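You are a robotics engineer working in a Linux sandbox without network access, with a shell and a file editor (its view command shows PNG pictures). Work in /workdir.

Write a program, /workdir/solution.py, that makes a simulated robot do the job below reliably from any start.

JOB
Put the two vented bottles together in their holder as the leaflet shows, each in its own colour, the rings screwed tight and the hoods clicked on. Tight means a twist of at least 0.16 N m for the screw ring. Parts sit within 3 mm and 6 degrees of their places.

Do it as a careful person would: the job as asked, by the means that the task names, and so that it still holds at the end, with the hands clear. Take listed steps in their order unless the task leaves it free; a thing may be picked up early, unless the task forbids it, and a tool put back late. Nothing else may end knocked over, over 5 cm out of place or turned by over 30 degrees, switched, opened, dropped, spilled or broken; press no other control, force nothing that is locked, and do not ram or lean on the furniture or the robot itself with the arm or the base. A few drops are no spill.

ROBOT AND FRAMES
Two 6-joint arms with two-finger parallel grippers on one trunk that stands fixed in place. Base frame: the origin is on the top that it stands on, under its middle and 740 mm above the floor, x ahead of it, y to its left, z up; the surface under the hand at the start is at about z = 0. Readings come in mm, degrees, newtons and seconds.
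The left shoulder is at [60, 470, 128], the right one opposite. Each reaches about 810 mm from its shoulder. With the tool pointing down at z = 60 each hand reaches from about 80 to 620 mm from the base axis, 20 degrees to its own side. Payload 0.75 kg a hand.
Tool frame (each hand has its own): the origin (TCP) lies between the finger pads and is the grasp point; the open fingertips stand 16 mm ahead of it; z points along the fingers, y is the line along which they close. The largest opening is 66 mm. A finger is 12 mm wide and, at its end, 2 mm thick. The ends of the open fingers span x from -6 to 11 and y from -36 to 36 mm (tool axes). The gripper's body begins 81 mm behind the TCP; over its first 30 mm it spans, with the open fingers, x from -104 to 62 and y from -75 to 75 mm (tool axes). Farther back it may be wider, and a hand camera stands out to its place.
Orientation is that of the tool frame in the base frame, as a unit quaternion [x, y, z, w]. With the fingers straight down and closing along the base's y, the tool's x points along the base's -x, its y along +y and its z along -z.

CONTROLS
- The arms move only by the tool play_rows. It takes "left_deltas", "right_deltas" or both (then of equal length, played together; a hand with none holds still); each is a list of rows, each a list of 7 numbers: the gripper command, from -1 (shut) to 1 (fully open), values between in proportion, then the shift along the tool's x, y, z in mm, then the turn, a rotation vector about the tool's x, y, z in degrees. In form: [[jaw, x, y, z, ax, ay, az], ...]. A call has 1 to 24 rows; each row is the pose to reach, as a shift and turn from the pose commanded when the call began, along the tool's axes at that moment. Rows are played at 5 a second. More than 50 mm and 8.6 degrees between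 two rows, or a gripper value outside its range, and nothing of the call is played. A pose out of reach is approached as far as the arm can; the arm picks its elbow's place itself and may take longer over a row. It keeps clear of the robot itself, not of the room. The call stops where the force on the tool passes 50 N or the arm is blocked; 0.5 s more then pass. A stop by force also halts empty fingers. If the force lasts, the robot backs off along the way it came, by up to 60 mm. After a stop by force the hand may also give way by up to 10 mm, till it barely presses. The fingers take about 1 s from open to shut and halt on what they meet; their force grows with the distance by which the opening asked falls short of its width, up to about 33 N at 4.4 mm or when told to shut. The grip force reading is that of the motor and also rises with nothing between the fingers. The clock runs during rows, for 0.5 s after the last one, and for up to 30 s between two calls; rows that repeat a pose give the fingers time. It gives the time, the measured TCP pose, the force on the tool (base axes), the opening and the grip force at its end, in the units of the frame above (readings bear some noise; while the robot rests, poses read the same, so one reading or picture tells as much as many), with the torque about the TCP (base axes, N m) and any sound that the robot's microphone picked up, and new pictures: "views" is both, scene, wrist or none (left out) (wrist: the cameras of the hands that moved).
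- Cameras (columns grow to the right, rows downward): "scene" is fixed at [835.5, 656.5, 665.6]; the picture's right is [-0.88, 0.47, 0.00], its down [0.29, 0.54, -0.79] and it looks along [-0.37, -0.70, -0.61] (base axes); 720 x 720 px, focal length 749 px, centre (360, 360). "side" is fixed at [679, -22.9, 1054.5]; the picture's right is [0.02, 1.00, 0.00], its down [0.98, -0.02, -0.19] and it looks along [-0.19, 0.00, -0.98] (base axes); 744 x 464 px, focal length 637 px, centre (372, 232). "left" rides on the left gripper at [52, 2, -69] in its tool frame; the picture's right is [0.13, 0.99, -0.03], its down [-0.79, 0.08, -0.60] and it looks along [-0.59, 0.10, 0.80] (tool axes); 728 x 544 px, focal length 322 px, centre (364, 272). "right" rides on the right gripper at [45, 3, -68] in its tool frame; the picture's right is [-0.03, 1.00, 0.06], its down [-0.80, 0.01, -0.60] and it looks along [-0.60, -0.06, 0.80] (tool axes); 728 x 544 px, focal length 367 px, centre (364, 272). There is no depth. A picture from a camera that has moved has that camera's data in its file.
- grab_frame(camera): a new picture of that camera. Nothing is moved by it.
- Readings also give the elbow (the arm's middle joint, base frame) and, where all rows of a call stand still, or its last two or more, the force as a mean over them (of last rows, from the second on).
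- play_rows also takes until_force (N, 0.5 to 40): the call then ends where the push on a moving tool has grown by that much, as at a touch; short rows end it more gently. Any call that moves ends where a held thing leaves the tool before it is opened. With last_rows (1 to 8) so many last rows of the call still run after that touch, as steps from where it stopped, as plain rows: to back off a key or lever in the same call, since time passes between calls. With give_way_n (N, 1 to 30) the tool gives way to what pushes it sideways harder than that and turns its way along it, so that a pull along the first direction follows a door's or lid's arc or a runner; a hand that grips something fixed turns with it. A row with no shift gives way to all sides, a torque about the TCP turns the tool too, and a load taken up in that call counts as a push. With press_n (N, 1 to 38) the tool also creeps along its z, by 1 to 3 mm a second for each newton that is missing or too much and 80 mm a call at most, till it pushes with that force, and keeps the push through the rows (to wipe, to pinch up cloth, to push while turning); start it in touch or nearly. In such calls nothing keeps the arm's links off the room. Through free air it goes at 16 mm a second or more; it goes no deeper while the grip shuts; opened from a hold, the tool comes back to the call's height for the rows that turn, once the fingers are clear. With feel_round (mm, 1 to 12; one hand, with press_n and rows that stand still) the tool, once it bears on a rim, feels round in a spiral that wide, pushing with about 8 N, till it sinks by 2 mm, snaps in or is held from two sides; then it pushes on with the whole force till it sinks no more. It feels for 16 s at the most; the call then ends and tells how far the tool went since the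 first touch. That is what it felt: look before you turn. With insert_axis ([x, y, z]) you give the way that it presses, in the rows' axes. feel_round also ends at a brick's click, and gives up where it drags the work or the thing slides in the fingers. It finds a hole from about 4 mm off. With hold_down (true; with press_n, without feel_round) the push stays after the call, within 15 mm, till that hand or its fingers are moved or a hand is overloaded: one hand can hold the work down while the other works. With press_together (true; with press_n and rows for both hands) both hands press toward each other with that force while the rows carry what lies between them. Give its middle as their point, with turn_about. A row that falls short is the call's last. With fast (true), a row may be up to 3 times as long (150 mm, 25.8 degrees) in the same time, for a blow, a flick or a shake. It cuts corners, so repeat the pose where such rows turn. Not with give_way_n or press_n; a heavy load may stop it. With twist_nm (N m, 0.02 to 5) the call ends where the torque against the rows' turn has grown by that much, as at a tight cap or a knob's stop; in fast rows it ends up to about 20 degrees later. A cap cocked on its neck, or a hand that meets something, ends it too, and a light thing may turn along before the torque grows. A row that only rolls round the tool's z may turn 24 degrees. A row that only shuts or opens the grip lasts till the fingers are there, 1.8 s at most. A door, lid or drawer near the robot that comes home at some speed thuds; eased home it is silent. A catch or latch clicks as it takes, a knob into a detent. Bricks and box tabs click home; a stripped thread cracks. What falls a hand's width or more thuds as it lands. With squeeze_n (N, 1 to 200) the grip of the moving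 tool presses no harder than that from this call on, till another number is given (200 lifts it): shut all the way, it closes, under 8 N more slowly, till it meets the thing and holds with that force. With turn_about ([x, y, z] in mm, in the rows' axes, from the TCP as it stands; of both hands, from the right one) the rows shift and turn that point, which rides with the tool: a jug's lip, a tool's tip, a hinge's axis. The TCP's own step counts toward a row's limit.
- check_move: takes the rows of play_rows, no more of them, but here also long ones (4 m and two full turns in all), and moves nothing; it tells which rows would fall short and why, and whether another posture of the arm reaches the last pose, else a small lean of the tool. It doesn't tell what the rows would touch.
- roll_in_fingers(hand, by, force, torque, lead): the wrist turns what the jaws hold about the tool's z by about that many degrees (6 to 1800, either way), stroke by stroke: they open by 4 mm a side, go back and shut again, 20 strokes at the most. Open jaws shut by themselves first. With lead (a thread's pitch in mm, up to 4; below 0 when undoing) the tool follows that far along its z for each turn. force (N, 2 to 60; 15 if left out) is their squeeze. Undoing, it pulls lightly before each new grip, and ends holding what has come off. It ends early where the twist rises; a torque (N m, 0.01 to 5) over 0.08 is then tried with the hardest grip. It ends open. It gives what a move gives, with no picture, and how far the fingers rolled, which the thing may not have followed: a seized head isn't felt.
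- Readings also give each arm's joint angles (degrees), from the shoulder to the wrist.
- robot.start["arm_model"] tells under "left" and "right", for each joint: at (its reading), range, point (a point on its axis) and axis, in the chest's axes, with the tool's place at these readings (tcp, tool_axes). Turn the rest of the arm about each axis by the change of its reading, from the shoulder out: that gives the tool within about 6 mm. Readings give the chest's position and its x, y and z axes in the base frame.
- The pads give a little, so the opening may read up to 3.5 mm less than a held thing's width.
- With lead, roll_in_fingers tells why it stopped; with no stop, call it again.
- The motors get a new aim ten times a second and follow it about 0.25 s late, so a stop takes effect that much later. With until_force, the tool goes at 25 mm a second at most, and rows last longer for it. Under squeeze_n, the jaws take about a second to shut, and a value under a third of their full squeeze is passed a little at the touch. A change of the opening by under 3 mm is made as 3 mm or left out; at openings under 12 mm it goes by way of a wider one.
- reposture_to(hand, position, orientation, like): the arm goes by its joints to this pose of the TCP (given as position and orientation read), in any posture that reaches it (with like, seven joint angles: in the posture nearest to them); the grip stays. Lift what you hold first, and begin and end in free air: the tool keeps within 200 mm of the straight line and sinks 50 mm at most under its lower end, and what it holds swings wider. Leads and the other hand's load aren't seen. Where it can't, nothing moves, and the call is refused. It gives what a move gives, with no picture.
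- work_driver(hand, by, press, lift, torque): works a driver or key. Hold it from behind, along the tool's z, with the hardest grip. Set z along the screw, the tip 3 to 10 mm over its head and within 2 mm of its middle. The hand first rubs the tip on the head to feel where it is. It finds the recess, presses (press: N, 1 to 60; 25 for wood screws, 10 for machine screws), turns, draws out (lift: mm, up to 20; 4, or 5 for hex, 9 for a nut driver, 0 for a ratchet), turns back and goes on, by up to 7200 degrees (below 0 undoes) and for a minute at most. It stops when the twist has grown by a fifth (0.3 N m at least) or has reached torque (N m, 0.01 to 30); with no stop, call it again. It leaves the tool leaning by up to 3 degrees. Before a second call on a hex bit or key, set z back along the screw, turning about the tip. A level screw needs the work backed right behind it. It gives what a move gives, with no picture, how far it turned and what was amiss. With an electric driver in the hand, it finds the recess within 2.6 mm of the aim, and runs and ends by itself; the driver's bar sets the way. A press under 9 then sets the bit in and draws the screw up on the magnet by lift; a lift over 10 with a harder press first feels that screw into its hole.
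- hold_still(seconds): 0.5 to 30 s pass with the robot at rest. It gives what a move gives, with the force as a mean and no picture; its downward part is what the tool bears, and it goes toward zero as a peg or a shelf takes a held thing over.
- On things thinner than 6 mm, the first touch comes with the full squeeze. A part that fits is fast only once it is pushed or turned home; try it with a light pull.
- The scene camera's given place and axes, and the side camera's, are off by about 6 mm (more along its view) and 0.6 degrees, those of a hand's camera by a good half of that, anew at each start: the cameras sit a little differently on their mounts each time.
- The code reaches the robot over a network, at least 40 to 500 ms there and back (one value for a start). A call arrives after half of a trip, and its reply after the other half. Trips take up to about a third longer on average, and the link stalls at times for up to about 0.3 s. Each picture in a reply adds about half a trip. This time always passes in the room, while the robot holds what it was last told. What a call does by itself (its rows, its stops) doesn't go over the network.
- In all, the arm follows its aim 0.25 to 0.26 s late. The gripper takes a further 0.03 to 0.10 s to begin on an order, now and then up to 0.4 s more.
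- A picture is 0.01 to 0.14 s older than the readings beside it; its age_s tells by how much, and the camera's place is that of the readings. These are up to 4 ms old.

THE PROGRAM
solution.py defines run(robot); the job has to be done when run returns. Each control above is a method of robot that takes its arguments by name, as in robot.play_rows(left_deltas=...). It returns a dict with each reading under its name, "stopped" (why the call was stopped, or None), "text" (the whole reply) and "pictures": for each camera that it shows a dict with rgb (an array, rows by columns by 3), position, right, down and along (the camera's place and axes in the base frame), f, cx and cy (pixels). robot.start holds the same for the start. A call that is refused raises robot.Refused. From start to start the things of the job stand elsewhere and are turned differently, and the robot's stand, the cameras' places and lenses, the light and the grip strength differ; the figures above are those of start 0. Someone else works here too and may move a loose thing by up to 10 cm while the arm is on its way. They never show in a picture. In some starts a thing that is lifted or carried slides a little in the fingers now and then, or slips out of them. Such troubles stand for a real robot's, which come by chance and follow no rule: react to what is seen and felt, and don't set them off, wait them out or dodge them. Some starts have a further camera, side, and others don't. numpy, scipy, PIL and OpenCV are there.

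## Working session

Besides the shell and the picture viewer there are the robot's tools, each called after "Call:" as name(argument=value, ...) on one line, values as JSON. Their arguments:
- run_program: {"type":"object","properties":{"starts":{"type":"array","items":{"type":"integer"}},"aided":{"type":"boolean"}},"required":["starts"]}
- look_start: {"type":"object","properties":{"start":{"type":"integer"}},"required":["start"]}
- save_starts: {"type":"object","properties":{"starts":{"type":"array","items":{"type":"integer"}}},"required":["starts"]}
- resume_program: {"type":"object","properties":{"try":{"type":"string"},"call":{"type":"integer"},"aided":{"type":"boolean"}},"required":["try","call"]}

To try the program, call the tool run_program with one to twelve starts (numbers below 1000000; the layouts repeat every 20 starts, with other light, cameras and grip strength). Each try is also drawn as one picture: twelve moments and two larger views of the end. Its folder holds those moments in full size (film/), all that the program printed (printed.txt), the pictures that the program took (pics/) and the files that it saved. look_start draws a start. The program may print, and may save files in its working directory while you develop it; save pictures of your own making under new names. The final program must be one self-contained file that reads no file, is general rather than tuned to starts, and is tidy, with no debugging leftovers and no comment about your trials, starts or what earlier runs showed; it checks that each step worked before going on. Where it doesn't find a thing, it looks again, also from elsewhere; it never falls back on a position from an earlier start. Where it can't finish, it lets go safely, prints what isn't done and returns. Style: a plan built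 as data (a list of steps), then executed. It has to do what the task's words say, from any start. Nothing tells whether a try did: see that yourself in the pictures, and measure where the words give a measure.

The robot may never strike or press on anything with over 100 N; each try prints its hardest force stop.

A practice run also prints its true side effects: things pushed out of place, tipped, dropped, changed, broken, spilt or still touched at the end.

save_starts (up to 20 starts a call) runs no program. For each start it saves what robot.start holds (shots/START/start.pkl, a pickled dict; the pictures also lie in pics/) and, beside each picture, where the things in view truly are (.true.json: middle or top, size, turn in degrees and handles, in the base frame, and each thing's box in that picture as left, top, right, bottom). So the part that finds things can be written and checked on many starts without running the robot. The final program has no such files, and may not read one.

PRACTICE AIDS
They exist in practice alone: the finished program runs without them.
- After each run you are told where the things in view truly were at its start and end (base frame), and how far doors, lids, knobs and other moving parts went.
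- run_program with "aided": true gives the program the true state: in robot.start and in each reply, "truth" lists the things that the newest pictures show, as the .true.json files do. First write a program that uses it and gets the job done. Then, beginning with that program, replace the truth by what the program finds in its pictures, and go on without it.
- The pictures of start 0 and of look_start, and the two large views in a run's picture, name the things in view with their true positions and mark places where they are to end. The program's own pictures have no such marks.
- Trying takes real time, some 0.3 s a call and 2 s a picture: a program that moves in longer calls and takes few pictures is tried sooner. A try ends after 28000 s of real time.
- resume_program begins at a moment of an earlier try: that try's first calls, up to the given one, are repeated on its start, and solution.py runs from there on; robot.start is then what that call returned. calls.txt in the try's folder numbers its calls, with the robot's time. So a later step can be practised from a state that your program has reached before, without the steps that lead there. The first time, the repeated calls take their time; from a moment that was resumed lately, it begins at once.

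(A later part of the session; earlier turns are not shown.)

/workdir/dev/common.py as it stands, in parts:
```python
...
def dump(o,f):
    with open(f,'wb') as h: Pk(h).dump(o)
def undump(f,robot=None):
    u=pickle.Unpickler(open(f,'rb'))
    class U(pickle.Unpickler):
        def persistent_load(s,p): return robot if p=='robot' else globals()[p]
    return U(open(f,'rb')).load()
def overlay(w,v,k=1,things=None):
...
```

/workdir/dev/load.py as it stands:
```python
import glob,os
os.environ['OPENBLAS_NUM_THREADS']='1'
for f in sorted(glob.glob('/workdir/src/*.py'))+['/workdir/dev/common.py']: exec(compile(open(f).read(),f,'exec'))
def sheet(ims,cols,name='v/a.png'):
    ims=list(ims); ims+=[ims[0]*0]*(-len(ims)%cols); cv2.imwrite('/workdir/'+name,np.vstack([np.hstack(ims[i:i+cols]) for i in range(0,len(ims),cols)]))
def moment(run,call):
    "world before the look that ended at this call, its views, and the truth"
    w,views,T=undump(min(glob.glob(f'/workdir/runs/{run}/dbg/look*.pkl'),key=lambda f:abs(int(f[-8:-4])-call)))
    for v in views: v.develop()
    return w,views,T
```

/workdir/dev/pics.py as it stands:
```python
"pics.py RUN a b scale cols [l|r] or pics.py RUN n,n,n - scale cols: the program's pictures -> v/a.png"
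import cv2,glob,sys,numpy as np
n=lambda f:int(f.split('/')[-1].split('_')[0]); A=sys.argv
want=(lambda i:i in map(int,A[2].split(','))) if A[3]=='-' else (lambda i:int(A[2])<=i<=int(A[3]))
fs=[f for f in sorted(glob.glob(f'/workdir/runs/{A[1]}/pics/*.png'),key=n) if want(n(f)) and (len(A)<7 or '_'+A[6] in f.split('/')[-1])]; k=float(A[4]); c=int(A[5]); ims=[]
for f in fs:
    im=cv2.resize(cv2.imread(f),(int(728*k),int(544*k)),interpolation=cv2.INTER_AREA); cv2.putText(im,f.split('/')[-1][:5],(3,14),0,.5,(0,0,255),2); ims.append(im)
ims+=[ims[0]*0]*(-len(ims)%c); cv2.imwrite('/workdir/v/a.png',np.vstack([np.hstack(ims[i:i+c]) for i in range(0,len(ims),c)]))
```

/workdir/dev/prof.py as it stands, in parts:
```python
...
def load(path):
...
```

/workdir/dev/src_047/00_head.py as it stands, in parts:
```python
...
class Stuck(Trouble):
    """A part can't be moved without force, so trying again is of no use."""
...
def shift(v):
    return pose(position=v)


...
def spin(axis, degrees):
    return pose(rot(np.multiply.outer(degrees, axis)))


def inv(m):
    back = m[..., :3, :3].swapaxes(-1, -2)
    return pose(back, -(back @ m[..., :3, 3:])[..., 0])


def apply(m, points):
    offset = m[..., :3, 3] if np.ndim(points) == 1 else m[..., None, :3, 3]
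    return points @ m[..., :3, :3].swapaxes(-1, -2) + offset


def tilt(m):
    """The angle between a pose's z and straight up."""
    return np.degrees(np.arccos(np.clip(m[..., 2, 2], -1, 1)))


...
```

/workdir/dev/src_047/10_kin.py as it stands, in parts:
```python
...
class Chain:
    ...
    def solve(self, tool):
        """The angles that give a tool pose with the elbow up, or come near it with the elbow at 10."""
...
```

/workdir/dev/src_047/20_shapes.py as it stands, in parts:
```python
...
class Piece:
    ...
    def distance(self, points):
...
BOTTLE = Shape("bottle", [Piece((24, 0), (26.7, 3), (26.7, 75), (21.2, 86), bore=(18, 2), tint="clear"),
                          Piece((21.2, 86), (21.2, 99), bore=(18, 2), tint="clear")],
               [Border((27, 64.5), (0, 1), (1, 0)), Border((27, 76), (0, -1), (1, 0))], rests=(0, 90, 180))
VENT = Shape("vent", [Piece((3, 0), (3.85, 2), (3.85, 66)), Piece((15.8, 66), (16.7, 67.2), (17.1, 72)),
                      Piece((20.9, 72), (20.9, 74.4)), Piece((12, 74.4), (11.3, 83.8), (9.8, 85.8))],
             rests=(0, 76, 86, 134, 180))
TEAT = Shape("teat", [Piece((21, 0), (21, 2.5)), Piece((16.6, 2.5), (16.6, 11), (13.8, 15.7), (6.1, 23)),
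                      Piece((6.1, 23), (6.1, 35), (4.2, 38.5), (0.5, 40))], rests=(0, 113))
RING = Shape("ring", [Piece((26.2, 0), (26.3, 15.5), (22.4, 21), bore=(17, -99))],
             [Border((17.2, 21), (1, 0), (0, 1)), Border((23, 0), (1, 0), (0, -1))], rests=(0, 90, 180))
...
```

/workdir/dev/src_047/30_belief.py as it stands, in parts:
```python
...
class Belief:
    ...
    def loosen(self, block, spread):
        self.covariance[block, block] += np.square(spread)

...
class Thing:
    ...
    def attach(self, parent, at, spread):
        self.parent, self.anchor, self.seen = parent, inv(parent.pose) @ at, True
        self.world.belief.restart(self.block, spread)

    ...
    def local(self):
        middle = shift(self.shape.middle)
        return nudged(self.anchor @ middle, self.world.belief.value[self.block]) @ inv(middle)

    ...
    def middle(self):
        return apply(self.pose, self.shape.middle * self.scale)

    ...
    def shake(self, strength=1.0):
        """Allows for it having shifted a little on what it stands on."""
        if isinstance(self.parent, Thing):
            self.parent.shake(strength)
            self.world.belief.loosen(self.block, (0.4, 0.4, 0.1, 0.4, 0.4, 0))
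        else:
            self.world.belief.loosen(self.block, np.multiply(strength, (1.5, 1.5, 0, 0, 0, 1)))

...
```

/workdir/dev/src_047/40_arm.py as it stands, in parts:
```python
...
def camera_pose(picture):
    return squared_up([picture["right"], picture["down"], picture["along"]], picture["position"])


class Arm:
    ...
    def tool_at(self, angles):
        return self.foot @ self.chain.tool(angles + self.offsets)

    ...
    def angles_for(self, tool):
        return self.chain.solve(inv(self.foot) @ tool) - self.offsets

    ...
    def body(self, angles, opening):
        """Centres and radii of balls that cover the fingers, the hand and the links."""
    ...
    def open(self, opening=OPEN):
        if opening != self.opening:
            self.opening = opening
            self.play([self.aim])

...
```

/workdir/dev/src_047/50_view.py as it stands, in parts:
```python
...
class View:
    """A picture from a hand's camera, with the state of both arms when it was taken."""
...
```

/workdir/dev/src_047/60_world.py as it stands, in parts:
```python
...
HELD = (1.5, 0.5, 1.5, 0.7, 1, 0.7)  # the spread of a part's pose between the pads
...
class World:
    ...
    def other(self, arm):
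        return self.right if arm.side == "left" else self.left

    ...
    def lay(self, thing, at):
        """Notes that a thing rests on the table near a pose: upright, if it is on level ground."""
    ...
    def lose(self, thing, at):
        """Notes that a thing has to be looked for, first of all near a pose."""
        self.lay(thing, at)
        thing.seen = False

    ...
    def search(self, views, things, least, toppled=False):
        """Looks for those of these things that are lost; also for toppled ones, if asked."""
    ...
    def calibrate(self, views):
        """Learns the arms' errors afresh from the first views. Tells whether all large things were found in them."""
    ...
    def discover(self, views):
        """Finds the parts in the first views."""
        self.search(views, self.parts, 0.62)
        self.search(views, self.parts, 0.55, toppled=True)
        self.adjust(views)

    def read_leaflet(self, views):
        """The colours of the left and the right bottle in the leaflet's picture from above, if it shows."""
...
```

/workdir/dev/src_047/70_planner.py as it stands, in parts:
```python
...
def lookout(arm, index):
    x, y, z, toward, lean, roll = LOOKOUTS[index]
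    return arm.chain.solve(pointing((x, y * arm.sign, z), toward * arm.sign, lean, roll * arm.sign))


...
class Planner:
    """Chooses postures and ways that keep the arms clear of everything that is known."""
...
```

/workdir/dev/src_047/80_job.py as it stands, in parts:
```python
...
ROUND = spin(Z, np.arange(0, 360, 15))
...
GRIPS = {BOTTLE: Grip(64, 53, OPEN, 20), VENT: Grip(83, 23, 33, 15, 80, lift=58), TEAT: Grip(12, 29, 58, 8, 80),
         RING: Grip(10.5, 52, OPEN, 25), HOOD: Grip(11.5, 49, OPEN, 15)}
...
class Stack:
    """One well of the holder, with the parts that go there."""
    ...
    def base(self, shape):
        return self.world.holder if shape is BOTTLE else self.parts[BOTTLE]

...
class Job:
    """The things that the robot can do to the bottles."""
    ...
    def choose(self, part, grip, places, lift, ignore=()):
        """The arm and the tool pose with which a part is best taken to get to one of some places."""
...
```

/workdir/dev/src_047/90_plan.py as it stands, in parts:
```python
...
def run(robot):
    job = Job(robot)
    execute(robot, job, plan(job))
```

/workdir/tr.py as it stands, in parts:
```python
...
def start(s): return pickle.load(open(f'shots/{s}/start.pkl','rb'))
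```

View /workdir/v/a.png

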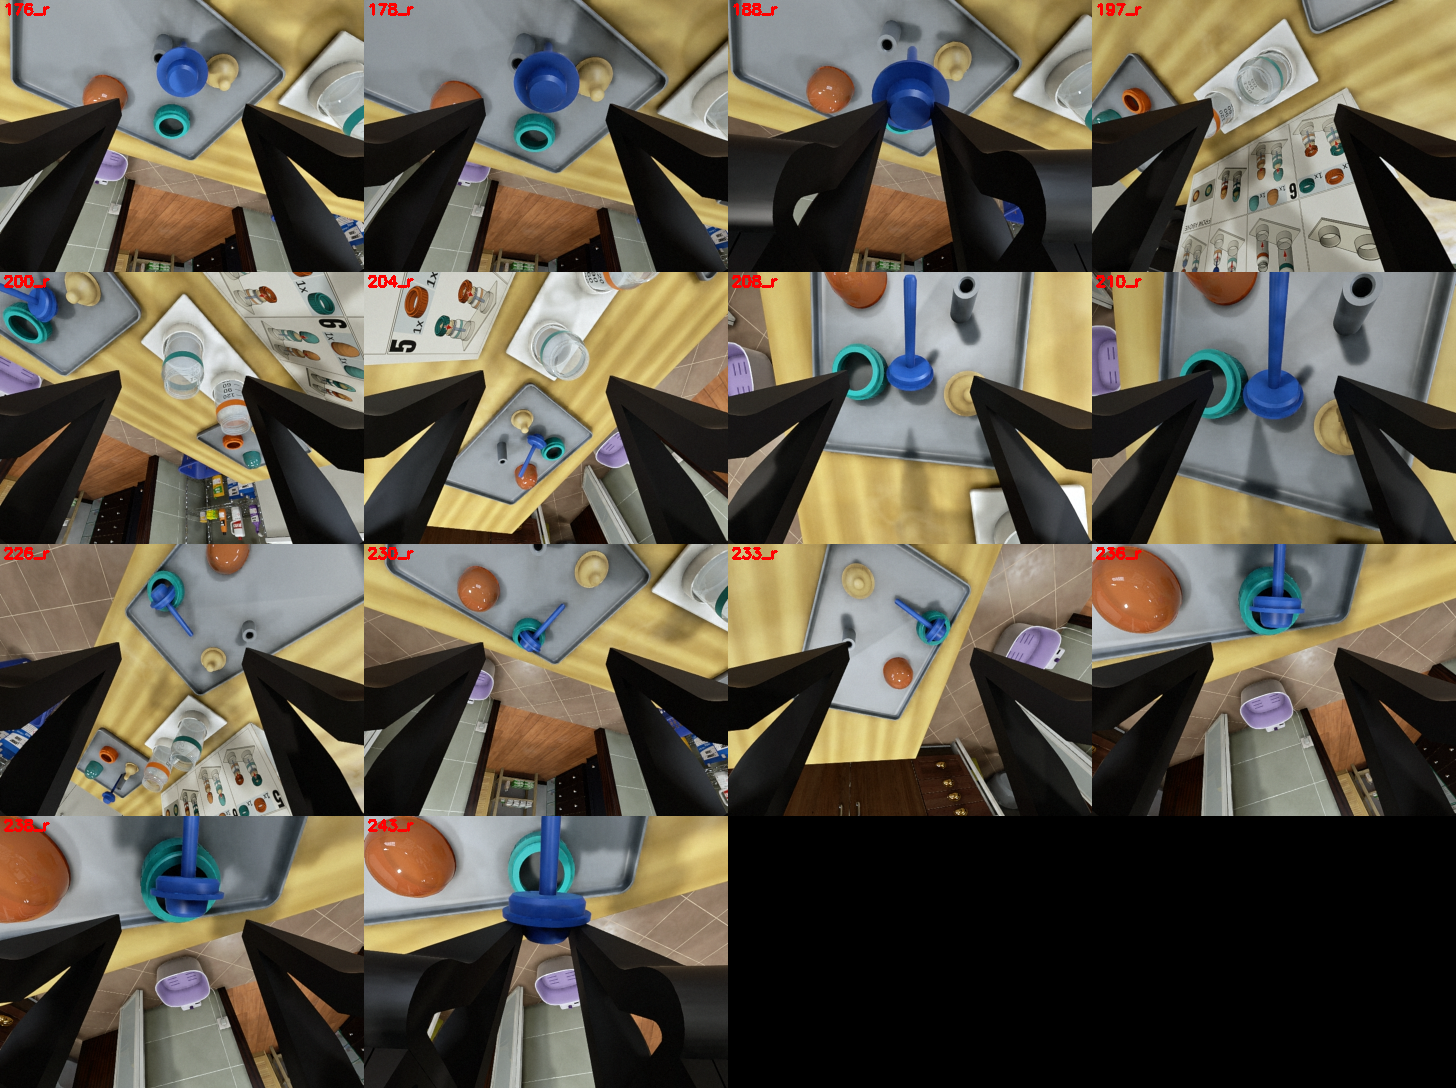

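```bash
cd /workdir; python3 dev/pics.py 047_start169 300,302,308,312,313,317,318,327,328,330,339,342,352,358,361,368,378,393,396,399 - 0.5 4; cat src/30_belief.py | sed -n 45,144p
```

```text
    clear: float = 0.0  # how much was found of the outline of its clear pieces

    def __add__(self, other):
        return Evidence(self.shown + other.shown, self.found + other.found, self.clear + other.clear)

    @property
    def support(self):
        return self.found / max(self.shown, 1e-6)

    @property
    def lacking(self):
        return self.shown > 0.45 and self.support < 0.25


class Thing:
    """A thing, at an uncertain pose on its parent: the table, the holder or an arm."""

    def __init__(self, world, shape, tint):
        self.world, self.shape, self.tint = world, shape, tint
        self.block = world.belief.add(np.zeros(6))
        self.parent = self.anchor = None
        self.seen, self.covered, self.evidence = False, False, Evidence()

    def __str__(self):
        return self.shape.name if self.tint == "pale" else f"{self.tint} {self.shape.name}"

    def attach(self, parent, at, spread):
        self.parent, self.anchor, self.seen = parent, inv(parent.pose) @ at, True
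        self.world.belief.restart(self.block, spread)

    @property
    def known(self):
        return self.seen and (self.parent.known if isinstance(self.parent, Thing) else True)

    @property
    def scale(self):
        return self.world.scale if self.shape.scales else 1.0

    @property
    def local(self):
        middle = shift(self.shape.middle)
        return nudged(self.anchor @ middle, self.world.belief.value[self.block]) @ inv(middle)

    @property
    def pose(self):
        return self.parent.pose @ self.local

    @property
    def middle(self):
        return apply(self.pose, self.shape.middle * self.scale)

    def points(self, at):
        return apply(at, self.shape.points * self.scale)

    def shake(self, strength=1.0):
        """Allows for it having shifted a little on what it stands on."""
        if isinstance(self.parent, Thing):
            self.parent.shake(strength)
            self.world.belief.loosen(self.block, (0.4, 0.4, 0.1, 0.4, 0.4, 0))
        else:
            self.world.belief.loosen(self.block, np.multiply(strength, (1.5, 1.5, 0, 0, 0, 1)))

    def twists(self):
        """How each unknown moves it."""
        twists = self.parent.twists()
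        twists[:, self.block] = nudge_twists(self.parent.pose, apply(self.pose, self.shape.middle))
        return twists

    def distance(self, points, cutoff=70.0):
        """How far points lie from it; all that is farther than the cutoff counts as that far."""
        local = apply(inv(self.pose), points) / self.scale
        near = np.square(local - self.shape.middle).sum(-1) < (self.shape.extent + cutoff) ** 2
        distance = np.full(near.shape, cutoff)
        if near.any():
            distance[near] = np.min([piece.distance(local[near]) for piece in self.shape.pieces], 0) * self.scale
        return distance


class Table:
    """The level top on which everything stands."""

    SPREAD = (7.0,)

    def __init__(self, belief):
        self.belief, self.block = belief, belief.add(self.SPREAD)

    @property
    def height(self):
        return self.belief.value[self.block[0]]

    @property
    def pose(self):
        return shift(Z * self.height)

    def twists(self):
        twists = np.zeros((6, len(self.belief.value)))
        twists[2, self.block] = 1
        return twists
```

View /workdir/v/a.png

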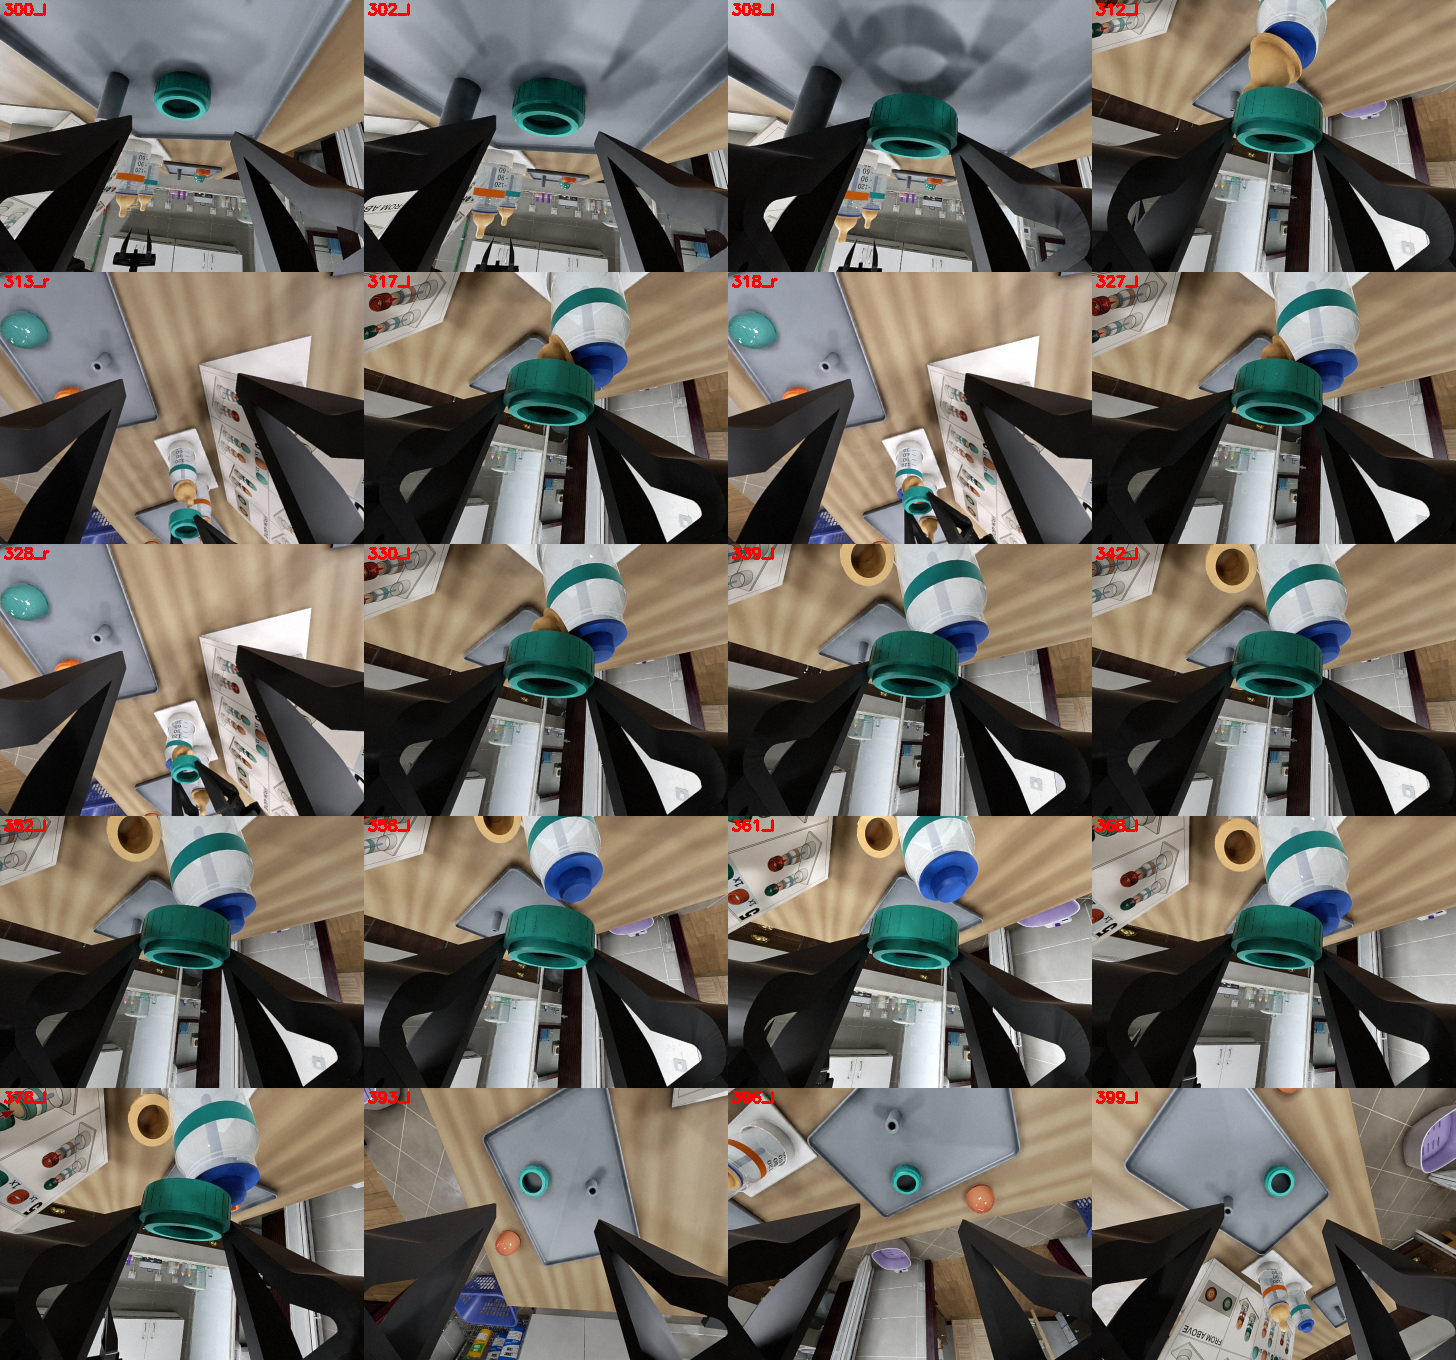

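```bash
cd /workdir
ls shots | tr '\n' ' '; cat src/10_kin.py; sed -n 1,44p src/30_belief.py; cat dev/harness.py
```

```text
0 1 10 1000 1001 1002 1003 1004 1005 1006 1007 1008 1009 1010 1012 1013 1014 1015 1016 1017 1018 1019 1020 11 12 13 14 15 16 17 18 19 2 20 21 22 23 24 25 26 27 28 29 3 30 31 32 33 34 35 36 37 38 39 4 5 6 7 8 9 # ---------------------------------------------------------------- kinematics

class Chain:
    """A six-joint arm with a ball wrist. Its angles are zero with the arm stretched along x."""

    AXES = (Z, Y, Y, X, Y, X)
    TOOL = pose(np.array([-Z, Y, X]).T)

    def __init__(self, model, chest):
        self.real = [i for i, (low, high) in enumerate(model["range"]) if high > low]
        points, axes, at, ranges = (np.array(model[key])[self.real]
                                    for key in ("point", "axis", "at", "range"))
        self.shoulder = points[1] + chest
        self.upper, self.fore = norm(points[2] - points[1]), norm(points[4] - points[2])
        self.hand = norm(model["tcp"] - points[4])
        angles = self.solve(squared_up(model["tool_axes"], model["tcp"] + chest))
        self.sign = np.sign((self.joints(angles)[0] * axes).sum(1))
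        self.zero = angles - self.sign * at
        self.low, self.high = np.sort(ranges.T * self.sign + self.zero, 0)

    def from_reading(self, reading):
        return np.array(reading)[self.real] * self.sign + self.zero

    def to_reading(self, angles):
        reading = np.zeros(7)
        reading[self.real] = (angles - self.zero) * self.sign
        return reading.tolist()

    def frames(self, angles):
        """The frame at the far end of each link."""
        frame, frames = shift(self.shoulder), []
        lengths = (0, self.upper, self.fore, 0, 0, self.hand)
        for axis, angle, length in zip(self.AXES, np.moveaxis(angles, -1, 0), lengths):
            frame = frame @ spin(axis, angle) @ shift(X * length)
            frames.append(frame)
        return frames

    def joints(self, angles):
        """The axes of the joints, and a point on each."""
        frames = self.frames(angles)
        return (np.array([frame[:3, :3] @ axis for frame, axis in zip(frames, self.AXES)]),
                np.array([self.shoulder] + [frame[:3, 3] for frame in frames[:-1]]))

    def tool(self, angles):
        return self.frames(angles)[-1] @ self.TOOL

    def solve(self, tool):
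        """The angles that give a tool pose with the elbow up, or come near it with the elbow at 10."""
        x, y, z = np.moveaxis(apply(tool, -Z * self.hand) - self.shoulder, -1, 0)
        cosine = (x * x + y * y + z * z - self.upper ** 2 - self.fore ** 2) / (2 * self.upper * self.fore)
        waist, elbow = np.arctan2(y, x), np.arccos(np.clip(cosine, -1, np.cos(np.radians(10))))
        lift = (np.arctan2(-z, np.hypot(x, y))
                - np.arctan2(self.fore * np.sin(elbow), self.upper + self.fore * np.cos(elbow)))
        forearm = spin(Z, np.degrees(waist)) @ spin(Y, np.degrees(lift + elbow))
        r = np.moveaxis(inv(forearm) @ tool @ inv(self.TOOL), (-2, -1), (0, 1))
        wrist = np.arctan2(r[1, 0], -r[2, 0]), np.arccos(np.clip(r[0, 0], -1, 1)), np.arctan2(r[0, 1], r[0, 2])
        return np.degrees(np.stack([waist, lift, elbow, *wrist], -1))


# ---------------------------------------------------------------- what is known

class Belief:
    """All unknown errors: their best values, and their mean and covariance before the newest look."""

    def __init__(self):
        self.value, self.mean, self.covariance = np.zeros(0), np.zeros(0), np.zeros((0, 0))

    def add(self, spread):
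        block = np.arange(len(self.value), len(self.value) + len(spread))
        self.value, self.mean, self.covariance = (
            np.pad(array, (0, len(spread))) for array in (self.value, self.mean, self.covariance))
        self.forget(block, spread)
        return block

    def forget(self, block, spread):
        """Drops what pictures told about these unknowns, but keeps their values as a first guess."""
        self.mean[block] = self.covariance[block] = self.covariance[:, block] = 0
        self.loosen(block, spread)

    def restart(self, block, spread):
        self.value[block] = 0
        self.forget(block, spread)

    def loosen(self, block, spread):
        self.covariance[block, block] += np.square(spread)

    def posterior(self, information):
        covariance = np.linalg.solve(np.eye(len(self.value)) + self.covariance @ information, self.covariance)
        return (covariance + covariance.T) / 2

    def improve(self, information, pull):
        self.value = self.mean + self.posterior(information) @ (pull + information @ (self.value - self.mean))

    def accept(self, information):
        self.mean, self.covariance = self.value.copy(), self.posterior(information)


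@dataclass
class Evidence:
    """How much outline should show in some views, and how much was found; a whole one counts 1."""

    shown: float = 0.0
    found: float = 0.0
# ---- dev harness: logs, overlays, checkpoints
ST=int(re.search(r'start(\d+)',os.getcwd()).group(1)); LOGF=open('my.txt','w'); os.makedirs('dbg',exist_ok=True); RESUME=None; SPY=None
def say(*a): LOGF.write('%d '%SPY.n+' '.join(map(str,a))+'\n'); LOGF.flush()
print=say
class Spy:
    def __init__(s,robot): s.r=robot; s.start=robot.start; s.t0=time.time(); s.Refused=robot.Refused; s.n=0; s.T={}; s.t=0
    def __getattr__(s,name):
        def f(**k):
            s.n+=1; r=getattr(s.r,name)(**k); s.t=r.get('t',s.t)
            if name=='grab_frame': s.T[k['camera']]=r.get('truth',[])
            s.last=r.get('truth',[]); REPLIES.append((s.n,name,{k:v for k,v in r.items() if k not in('pictures','text','truth')},[(NAME.get(t['name']),t['centre'],t['tilt']) for t in s.last if t['name'] in NAME]))
            ex=[l for l in r['text'].split('\n') if not l.startswith(('left_','right_','chest','t:','left joints','right joints','taken','stops so far'))]
            if ex or r['stopped']: say('   #',name,ex,r['stopped'])
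            return {k:v for k,v in r.items() if k!='truth'}
        return f
def wrap(cls,name):
    def deco(f):
        old=getattr(cls,name); setattr(cls,name,lambda *a,**k:f(old,*a,**k))
    return deco
@wrap(World,'update')
def _(old,w,views,*a,**k):
    T=[t for c in {v.arm.side for v in views} for t in SPY.T[c]]; lean=[copy.copy(v) for v in views]; was=w.in_sight
    for v in lean: v.rgb=v.tints=v.fringes=None
    dump((w,lean,T),'dbg/look%04d.pkl'%SPY.n); old(w,views,*a,**k)
    ims=[overlay(w,v,1 if len(views)<3 else .5) for v in views]; cols=min(5,len(ims)); ims+=[ims[0]*0]*(-len(ims)%cols)
    cv2.imwrite('dbg/look%04d.jpg'%SPY.n,np.vstack([np.hstack(ims[i:i+cols]) for i in range(0,len(ims),cols)]))
    low=min((v.arm for v in views),key=lambda a:abs(a.pose[1,3]))
    near=sorted((x for x in was if x.evidence.shown>.1 or x.parent in w.arms),key=lambda x:norm(x.middle-low.pose[:3,3]))[:3 if len(views)<4 else 14]
    say('  look',low.side[0],*['%s%s %.1f/%.2f [%s]'%('' if x.seen else 'LOST ',x.shape.name[:3],x.evidence.shown,x.evidence.support,v3(x.middle-t['centre'])+' t%.0f/%d'%(tilt(x.pose),t['tilt']) if t else '') for x in near for t in [true_of(T,x)]])
@wrap(World,'trial')
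def _(old,w,views,x,at):
    m,sa=old(w,views,x,at)
    if m>.35: say('    trial',x,'%.2f'%m,(views[0].camera@sa)[:3,3].round(),'t%.0f'%tilt(views[0].camera@sa),len(views))
    return m,sa
@wrap(Arm,'shut')
def _(old,a,*k):
    r=old(a,*k); say('  shut',a.side[0],r,'lean %.0f'%(180-tilt(a.pose)),a.angles.round().astype(int)); return r
@wrap(Arm,'settle')
def _(old,a,target,*k,**kw):
    n=SPY.n; g0=gap(target@shift(k[0]),a.pose@shift(k[0])); old(a,target,*k,**kw)
    say('  settle',SPY.n-n,v3(g0[:3]),'->',v3(gap(target@shift(k[0]),a.pose@shift(k[0]))[:5]))
PLAYS=[]; REPLIES=[]; TW=[]
@wrap(Arm,'roll')
def _(old,a,d):
    r=old(a,d)
    if d==13: TW.append('%.0f'%(r*100))
    return r
@wrap(Arm,'push')
def _(old,a,at,f):
    old(a,at,f); TW.append('[%d:%.0f]'%(f,a.reading('wrist_force')[2]))
@wrap(Job,'let_go')
def _(old,*a):
    if TW: say('  twist',*TW); TW.clear()
    old(*a)
@wrap(Arm,'follow')
def _(old,a,path,free=True):
    q0,trim=a.angles,a.trim.copy(); old(a,path,free); PLAYS.append((SPY.n,a.side,free,q0,np.array(path),a.aim,a.angles,trim,str(a.held)))
@wrap(Stack,'fits')
def _(old,s,part):
    r=old(s,part); m=inv(s.seat(part.shape))@part.pose; lip=Z*SEATS[part.shape].lip*part.scale
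    if norm(m[:3,3])<40: say('  fits' if r else '  MISFIT',part,v3(apply(m,lip)-lip),'t%.1f'%tilt(m),'%.1f/%.2f'%(part.evidence.shown,part.evidence.support))
    return r
def run(robot):
    global SPY
    SPY=Spy(robot)
    try: experiment(SPY)
    except Exception: say(traceback.format_exc())
    pickle.dump(PLAYS,open('plays.pkl','wb')); pickle.dump(REPLIES,open('replies.pkl','wb'))
    import resource; say('END t=%.0f wall=%.0f cpu=%.0f mem=%d'%(SPY.t,time.time()-SPY.t0,time.process_time(),resource.getrusage(0).ru_maxrss/1024))
def load_job(robot):
    if not RESUME: return Job(robot)
    job=undump('/workdir/runs/%s/dbg/job%04d.pkl'%RESUME,robot); robot.n=RESUME[1]; return job
```

Call:
save_starts(starts=[164,165,169])

```text
shots/164: start.pkl, pics/000_scene.true.json, pics/000_right.true.json, pics/000_left.true.json, pics/000_side.true.json
shots/165: start.pkl, pics/000_scene.true.json, pics/000_right.true.json, pics/000_left.true.json, pics/000_side.true.json
shots/169: start.pkl, pics/000_scene.true.json, pics/000_right.true.json, pics/000_left.true.json, pics/000_side.true.json
```

```bash
cd /workdir; cat > dev/post.py <<'E'
"offline model from the pictures of an unaided run (needs shots/START/start.pkl)"
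from load import *
import json
class Spy:
    def __init__(s,run):
        s.run=run; s.start=pickle.load(open('/workdir/shots/%s/start.pkl'%run.split('start')[1],'rb'))
        s.pics={int(os.path.basename(f).split('_')[0]):f[:-4] for f in glob.glob(f'/workdir/runs/{run}/pics/*.png') if '/000_' not in f}
    def grab_frame(s,camera):
        j=json.load(open(s.f[camera]+'.json')); j['rgb']=cv2.imread(s.f[camera]+'.png')[...,::-1].copy(); return {'pictures':{camera:j}}
def arms_for(r,w,ns,width={}):
    r.f={r.pics[n].split('_')[-1]:r.pics[n] for n in ns}
    for a in w.arms:
        a.reply=dict(a.reply); a.reply[a.side+'_width']=width.get(a.side,66)
        if a.side in r.f: a.angles=a.chain.solve(camera_pose(json.load(open(r.f[a.side]+'.json')))@inv(a.mount))
        else: a.angles=lookout(a,-1)
    return [a for a in w.arms if a.side in r.f]
def look(r,w,*ns,**width): return w.look(*arms_for(r,w,ns,width))
def surveyed(run):
    r=Spy(run); f=f'/tmp/{run}.pkl'
    if os.path.exists(f): return r,undump(f,r)
    job=Job(r); w=job.world; ns=sorted(r.pics); views=[]
    for n in ns[:16]: a,=arms_for(r,w,[n]); views.append(View(a,w.other(a)))
    for first in (0,8,2,10):
        if w.calibrate(views[first:]+views[:first]): break
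    for n in ns[16:22]: views+=look(r,w,n)
    w.discover(views); job.stacks={a.side:Stack(w,a.sign,c) for a,c in zip(w.arms,w.read_leaflet(views))}; job.home=w.holder.pose
    dump(job,f); return r,job
def seat(job,side,*shapes):
    st=job.stacks[side]
    for sh in shapes:
        st.parts[sh].attach(st.base(sh),st.seat(sh),(1,1,1,.7,.7,.1))
        if sh is TEAT: st.parts[VENT].covered=True
def report(w,*things): print(' | '.join('%s %s t%.0f %.1f/%.2f'%(x,x.middle.round(),tilt(x.pose),x.evidence.shown,x.evidence.support) for x in things))
def nearest(job,a,angles,opening,ignore=()):
    c,rad=a.body(angles[None],opening); out=[]
    for t in job.world.things:
        if t.known and t is not a.held and t not in ignore:
            d=(t.distance(c)-rad)[0]; i=d.argmin(); out.append((d[i],str(t),apply(inv(a.tool_at(angles)),c[0,i]).round().astype(int).tolist(),rad[i]))
    return ' ; '.join('%.0f %s %s r%.0f'%o for o in sorted(out)[:3])
E
cat > dev/q20.py <<'E'
from post import *
r,job=surveyed('047_start169'); w=job.world; print(w.scale,w.table.height,w.leaflet.middle)
w.lay(w.holder,shift((418,-8,0))@spin(Z,101))
for s in ('left','right'): seat(job,s,BOTTLE,VENT,TEAT)
R=job.stacks['right'].parts; L=job.stacks['left'].parts
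for ns in ((257,258),(259,260),(294,295),(296,297),(300,),(302,)):
    for a in w.arms: w.belief.loosen(a.block[:9],Planner.DRIFT)
    look(r,w,*ns); report(w,w.holder,R[BOTTLE],R[TEAT],L[TEAT],R[RING])
dump(job,'/tmp/j169.pkl')
E
cd dev; time python3 q20.py
```

```text
1.0085404969135512 -1.559016654545948 [251.3 -62.9 130.2]
holder [417.0 -12.0  15.0] t0 1.5/0.63 | teal bottle [427.0 -70.0  57.0] t0 1.5/0.95 | latex teat [428.0 -69.0 129.0] t1 2.0/0.89 | latex teat [407.0  46.0 129.0] t0 1.0/0.00 | teal ring [485.0 250.0  12.0] t0 1.0/0.82
holder [417.0 -12.0  15.0] t0 1.5/0.63 | teal bottle [427.0 -70.0  57.0] t0 1.5/0.93 | latex teat [428.0 -69.0 129.0] t1 2.0/0.89 | latex teat [407.0  46.0 129.0] t0 1.0/0.00 | teal ring [485.0 249.0  12.0] t0 1.0/0.80
holder [417.0 -11.0  15.0] t0 1.5/0.87 | teal bottle [428.0 -69.0  57.0] t0 1.6/0.88 | latex teat [428.0 -68.0 129.0] t1 1.6/0.86 | latex teat [406.0  47.0 129.0] t1 1.9/0.91 | teal ring [485.0 250.0  12.0] t0 0.4/0.95
holder [417.0 -11.0  15.0] t0 1.5/0.87 | teal bottle [428.0 -69.0  57.0] t0 1.6/0.88 | latex teat [428.0 -68.0 130.0] t1 1.6/0.85 | latex teat [406.0  47.0 130.0] t1 1.9/0.92 | teal ring [485.0 250.0  12.0] t0 0.4/0.97
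holder [418.0 -11.0  15.0] t0 0.7/0.31 | teal bottle [428.0 -69.0  57.0] t0 0.6/1.00 | latex teat [428.0 -68.0 129.0] t1 0.9/0.78 | latex teat [407.0  48.0 129.0] t1 0.9/0.83 | teal ring [485.0 250.0  12.0] t0 1.0/0.79
holder [418.0 -11.0  14.0] t0 0.7/0.14 | teal bottle [428.0 -69.0  57.0] t0 0.6/0.95 | latex teat [428.0 -68.0 129.0] t1 0.8/0.56 | latex teat [407.0  48.0 129.0] t1 0.7/0.75 | teal ring [485.0 250.0  11.0] t0 1.0/0.87
real	1m17.315s
user	1m14.825s
sys	0m1.771s
```

```bash
cd /workdir/dev; cat > q21.py <<'E'
from post import *
r=Spy('047_start169'); job=undump('/tmp/j169.pkl',r); w=job.world; st=job.stacks['right']; R=st.parts; L=job.stacks['left'].parts; ring=R[RING]; a=w.left; g=GRIPS[RING]
arm,tool=job.choose(ring,g,st.seat(RING)@ROUND,57,st.seated); print('choice now',arm.side,180-tilt(tool),arm.angles_for(tool),' at 302:',180-tilt(a.pose),a.angles)
arms_for(r,w,[308],{'left':51}); ring.attach(a,shift(Z*20)@ring.pose,HELD); a.held=ring; print('local',ring.local[:3,3])
ims=[]
for ns in ((308,),(312,313),(317,318),(327,328),(339,340),(358,),(361,362)):
    if ns[0]==312: w.belief.loosen(a.block[:9],Planner.DRIFT)
    if ns[0]>308: R[TEAT].shake(); w.holder.shake()
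    vs=look(r,w,*ns,left=51); report(w,w.holder,R[BOTTLE],R[TEAT],ring)
    print('  ',ns[0],'ring off seat',(inv(st.seat(RING))@ring.pose)[:3,3],'angles',a.angles,'lean %.0f'%(180-tilt(a.pose)),'offs',a.offsets,'\n    ',nearest(job,a,a.angles,51))
    ims.append(overlay(w,vs[0],.6))
sheet(ims[:6],3)
E
python3 q21.py
```

```text
choice now left 40.23017213597129 [-10.6 -47.8  84.9 -50.1  59.7 116.2]  at 302: 39.86358638417434 [ -8.7 -50.9  85.1 -48.1  62.2 114.6]
local [ 9.7  2.2 16.0]
holder [418.0 -11.0  15.0] t0 0.0/0.00 | teal bottle [428.0 -69.0  57.0] t0 0.0/0.00 | latex teat [428.0 -68.0 129.0] t1 0.0/0.00 | teal ring [485.0 248.0  27.0] t0 0.9/0.64
   308 ring off seat [ 300.7 -115.2  -86.8] angles [-10.6 -50.0  84.8 -48.8  61.3 113.4] lean 40 offs [-0.8 -0.2 -0.1  1.3 -1.5 -4.9] 
     11 tray [9, 28, 16] r0 ; 32 leaflet [0, 0, -145] r38 ; 32 orange hood [0, 0, -145] r38
holder [418.0 -11.0  15.0] t0 0.0/0.00 | teal bottle [428.0 -69.0  57.0] t0 0.0/0.00 | latex teat [428.0 -68.0 129.0] t1 0.0/0.00 | teal ring [428.0 -68.0 169.0] t1 1.5/0.54
   312 ring off seat [ 1.3 -0.4 54.6] angles [-56.4 -42.7  42.6   5.1  52.4  -5.1] lean 40 offs [-0.7 -0.2 -0.2  1.5 -1.3 -5.0] 
     32 orange hood [0, 0, -145] r38 ; 32 orange ring [0, 0, -145] r38 ; 32 teal hood [0, 0, -145] r38
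holder [418.0 -11.0  15.0] t0 0.0/0.00 | teal bottle [428.0 -69.0  57.0] t0 0.0/0.00 | latex teat [428.0 -68.0 129.0] t1 0.0/0.00 | teal ring [417.0 -76.0 137.0] t1 1.5/0.57
   317 ring off seat [-4.9 12.2 22.3] angles [-57.7 -43.2  50.3   6.7  43.9  -7.1] lean 41 offs [-0.7 -0.2 -0.2  1.5 -1.3 -5.0] 
     32 orange hood [0, 0, -145] r38 ; 32 orange ring [0, 0, -145] r38 ; 32 teal hood [0, 0, -145] r38
holder [418.0 -11.0  15.0] t0 0.0/0.00 | teal bottle [428.0 -69.0  57.0] t0 0.0/0.00 | latex teat [428.0 -68.0 129.0] t1 0.0/0.00 | teal ring [423.0 -78.0 131.0] t1 1.5/0.53
   327 ring off seat [-8.2  6.2 16.6] angles [-56.9 -42.0  49.5   4.8  42.9  -3.4] lean 42 offs [-0.7 -0.2 -0.2  1.5 -1.3 -5.0] 
     32 orange hood [0, 0, -145] r38 ; 32 orange ring [0, 0, -145] r38 ; 32 teal hood [0, 0, -145] r38
holder [418.0 -11.0  15.0] t0 0.0/0.00 | teal bottle [428.0 -69.0  57.0] t0 0.0/0.00 | latex teat [428.0 -68.0 129.0] t1 0.0/0.00 | teal ring [432.0 -70.0 133.0] t3 1.5/0.56
   339 ring off seat [-1.8 -4.5 17.8] angles [-56.8 -43.1  51.7  10.0  41.4 -10.1] lean 43 offs [-0.7 -0.2 -0.2  1.5 -1.3 -4.9] 
     32 orange hood [0, 0, -145] r38 ; 32 orange ring [0, 0, -145] r38 ; 32 teal hood [0, 0, -145] r38
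holder [418.0 -11.0  15.0] t0 0.0/0.00 | teal bottle [428.0 -69.0  57.0] t0 0.0/0.00 | latex teat [428.0 -68.0 129.0] t1 0.0/0.00 | teal ring [441.0 -63.0 163.0] t2 0.9/0.77
   358 ring off seat [  4.0 -14.3  48.6] angles [-55.2 -41.5  41.3   5.1  53.8  -3.4] lean 39 offs [-0.7 -0.2 -0.2  1.6 -1.3 -4.9] 
     32 orange hood [0, 0, -145] r38 ; 32 orange ring [0, 0, -145] r38 ; 32 teal hood [0, 0, -145] r38
holder [418.0 -11.0  15.0] t0 0.0/0.00 | teal bottle [428.0 -69.0  57.0] t0 0.0/0.00 | latex teat [428.0 -68.0 129.0] t1 0.0/0.00 | teal ring [432.0 -62.0 164.0] t4 1.6/0.83
   361 ring off seat [ 6.6 -5.0 49.6] angles [-52.1 -43.1  44.3 -10.1  52.0  19.1] lean 39 offs [-0.7 -0.1 -0.2  1.6 -1.4 -5.0] 
     32 orange hood [0, 0, -145] r38 ; 32 orange ring [0, 0, -145] r38 ; 32 teal hood [0, 0, -145] r38
```

View /workdir/v/a.png

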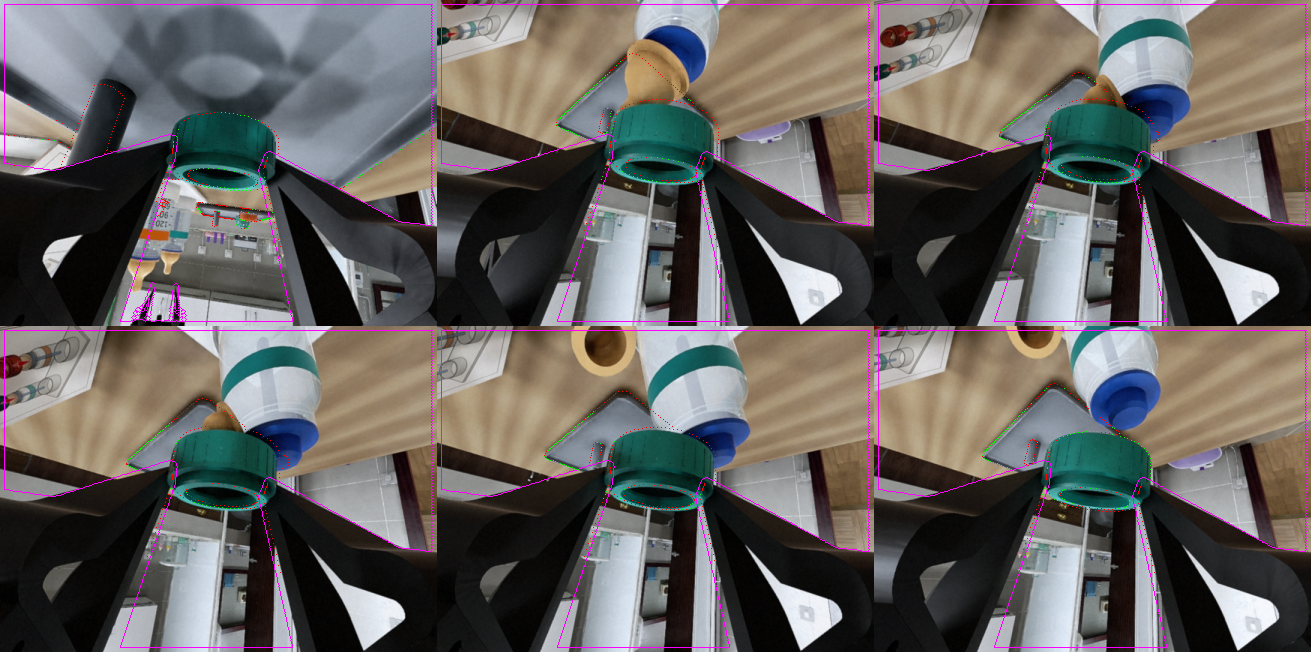

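```bash
cd /workdir
cd dev; cat > q22.py <<'E'
from post import *
r,job=surveyed('047_start165'); w=job.world; print(w.scale,w.table.height,w.leaflet.middle)
w.lay(w.holder,shift((421,-10,0))@spin(Z,94))
for s in ('left','right'): seat(job,s,BOTTLE,VENT,TEAT)
st=job.stacks['right']; R=st.parts; L=job.stacks['left'].parts; ring=R[RING]; ims=[]
for ns in ((297,298),(299,300),(335,336),(337,338)):
    for a in w.arms: w.belief.loosen(a.block[:9],Planner.DRIFT)
    look(r,w,*ns); report(w,w.holder,R[BOTTLE],R[TEAT],L[TEAT],ring)
dump(job,'/tmp/j165a.pkl')
w.lose(ring,shift((526,0,0))); vs=[v for n in (362,365,368) for v in look(r,w,n)]; w.search(vs,[ring],.7); report(w,w.holder,R[BOTTLE],ring); dump(job,'/tmp/j165b.pkl')
arm,tool=job.choose(ring,GRIPS[RING],st.seat(RING)@ROUND,57,st.seated); print('choice',arm.side,180-tilt(tool),arm.angles_for(tool))
for b in (65,32,0): print(b,nearest(job,arm,arm.angles_for(tool@shift(-Z*b)),66,[ring]))
for n in (372,374,380,385,387,392):
    vs=look(r,w,n); report(w,w.holder,R[BOTTLE],R[TEAT],ring); a=w.right; print('  ',n,a.angles,nearest(job,a,a.angles,66,[ring])); ims.append(overlay(w,vs[0],.6))
sheet(ims,3)
E
python3 q22.py
```

```text
0.9457255247797465 3.2780575586379617 [269.6 -12.9 134.9]
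holder [426.0  -9.0  18.0] t0 1.7/0.98 | teal bottle [430.0 -63.0  58.0] t0 1.6/0.93 | latex teat [430.0 -64.0 126.0] t1 2.0/0.90 | latex teat [420.0  47.0 125.0] t1 1.4/0.00 | teal ring [563.0 215.0  15.0] t1 1.2/0.63
holder [426.0  -9.0  18.0] t0 1.7/0.98 | teal bottle [430.0 -64.0  57.0] t0 1.6/0.92 | latex teat [430.0 -64.0 126.0] t1 2.0/0.91 | latex teat [420.0  47.0 125.0] t1 1.4/0.00 | teal ring [563.0 215.0  15.0] t1 1.2/0.63
holder [426.0  -8.0  18.0] t0 1.5/0.77 | teal bottle [431.0 -63.0  57.0] t0 1.8/0.88 | latex teat [430.0 -63.0 126.0] t1 1.9/0.87 | latex teat [421.0  46.0 126.0] t1 2.0/0.80 | teal ring [563.0 216.0  15.0] t1 0.7/0.96
holder [426.0  -8.0  18.0] t0 1.5/0.77 | teal bottle [431.0 -63.0  57.0] t0 1.8/0.87 | latex teat [430.0 -63.0 126.0] t0 1.9/0.87 | latex teat [422.0  46.0 126.0] t1 2.0/0.79 | teal ring [563.0 216.0  15.0] t1 0.7/0.97
holder [427.0  -8.0  18.0] t0 0.6/1.00 | teal bottle [431.0 -62.0  57.0] t0 1.0/0.89 | teal ring [530.0  -1.0  12.0] t0 0.0/0.00
choice right 39.905701440665894 [ 38.7 -28.6  48.7  32.7  42.9 -57.6]
65 -0 latex teat [12, 69, -58] r0 ; 0 blue vent [12, 69, -58] r0 ; 1 teal bottle [9, 58, -50] r0
32 -14 latex teat [15, 54, -102] r23 ; -14 blue vent [15, 54, -102] r23 ; -11 teal bottle [15, 54, -102] r23
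0 -20 teal bottle [40, 54, -102] r23 ; -9 blue vent [15, 54, -102] r23 ; -7 latex teat [15, 54, -102] r23
holder [427.0  -8.0  18.0] t0 0.3/0.96 | teal bottle [431.0 -62.0  57.0] t0 0.0/0.00 | latex teat [430.0 -63.0 125.0] t0 0.0/0.00 | teal ring [530.0  -1.0  11.0] t0 1.0/0.70
   372 [ 36.0 -39.2  58.6  33.6  44.8 -60.0] -2 latex teat [14, 72, -70] r0 ; -0 blue vent [12, 69, -58] r0 ; 2 teal bottle [9, 58, -50] r0
holder [427.0  -8.0  17.0] t0 0.4/0.86 | teal bottle [431.0 -62.0  57.0] t0 0.0/0.00 | latex teat [430.0 -63.0 125.0] t0 0.0/0.00 | teal ring [530.0  -1.0  11.0] t0 1.0/0.81
   374 [ 36.1 -34.7  52.5  34.3  43.9 -58.9] -1 teal bottle [38, 69, -58] r0 ; -0 latex teat [15, 54, -102] r23 ; 2 blue vent [14, 72, -70] r0
holder [427.0  -8.0  17.0] t0 0.3/0.99 | teal bottle [431.0 -62.0  56.0] t0 0.0/0.00 | latex teat [431.0 -63.0 125.0] t0 0.0/0.00 | teal ring [530.0  -1.0  11.0] t0 1.0/0.73
   380 [ 35.1 -41.6  59.0  35.3  44.3 -61.0] 10 latex teat [38, 69, -58] r0 ; 10 blue vent [38, 69, -58] r0 ; 10 teal bottle [38, 69, -58] r0
holder [427.0  -8.0  17.0] t0 0.3/0.99 | teal bottle [431.0 -62.0  56.0] t0 0.0/0.00 | latex teat [431.0 -63.0 125.0] t0 0.0/0.00 | teal ring [530.0  -1.0  11.0] t0 1.0/0.68
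   385 [ 35.5 -39.3  60.4  34.4  44.3 -62.4] -1 latex teat [-14, 69, -58] r0 ; -0 blue vent [12, 69, -58] r0 ; 1 teal bottle [9, 58, -50] r0
holder [427.0  -8.0  17.0] t0 0.3/0.85 | teal bottle [431.0 -62.0  56.0] t0 0.0/0.00 | latex teat [431.0 -63.0 125.0] t0 0.0/0.00 | teal ring [530.0  -1.0  11.0] t0 1.0/0.72
   387 [ 36.8 -33.3  52.3  33.8  43.9 -59.5] -9 blue vent [15, 54, -102] r23 ; -9 latex teat [15, 54, -102] r23 ; -9 teal bottle [15, 54, -102] r23
holder [427.0  -8.0  17.0] t0 0.3/0.96 | teal bottle [431.0 -62.0  56.0] t0 0.0/0.00 | latex teat [431.0 -63.0 125.0] t0 0.0/0.00 | teal ring [530.0  -1.0  11.0] t0 1.0/0.89
   392 [ 39.1 -34.6  44.9  19.6  57.5 -46.8] -3 blue vent [38, 69, -58] r0 ; -2 latex teat [15, 75, -81] r0 ; 3 teal bottle [31, 58, -50] r0
```

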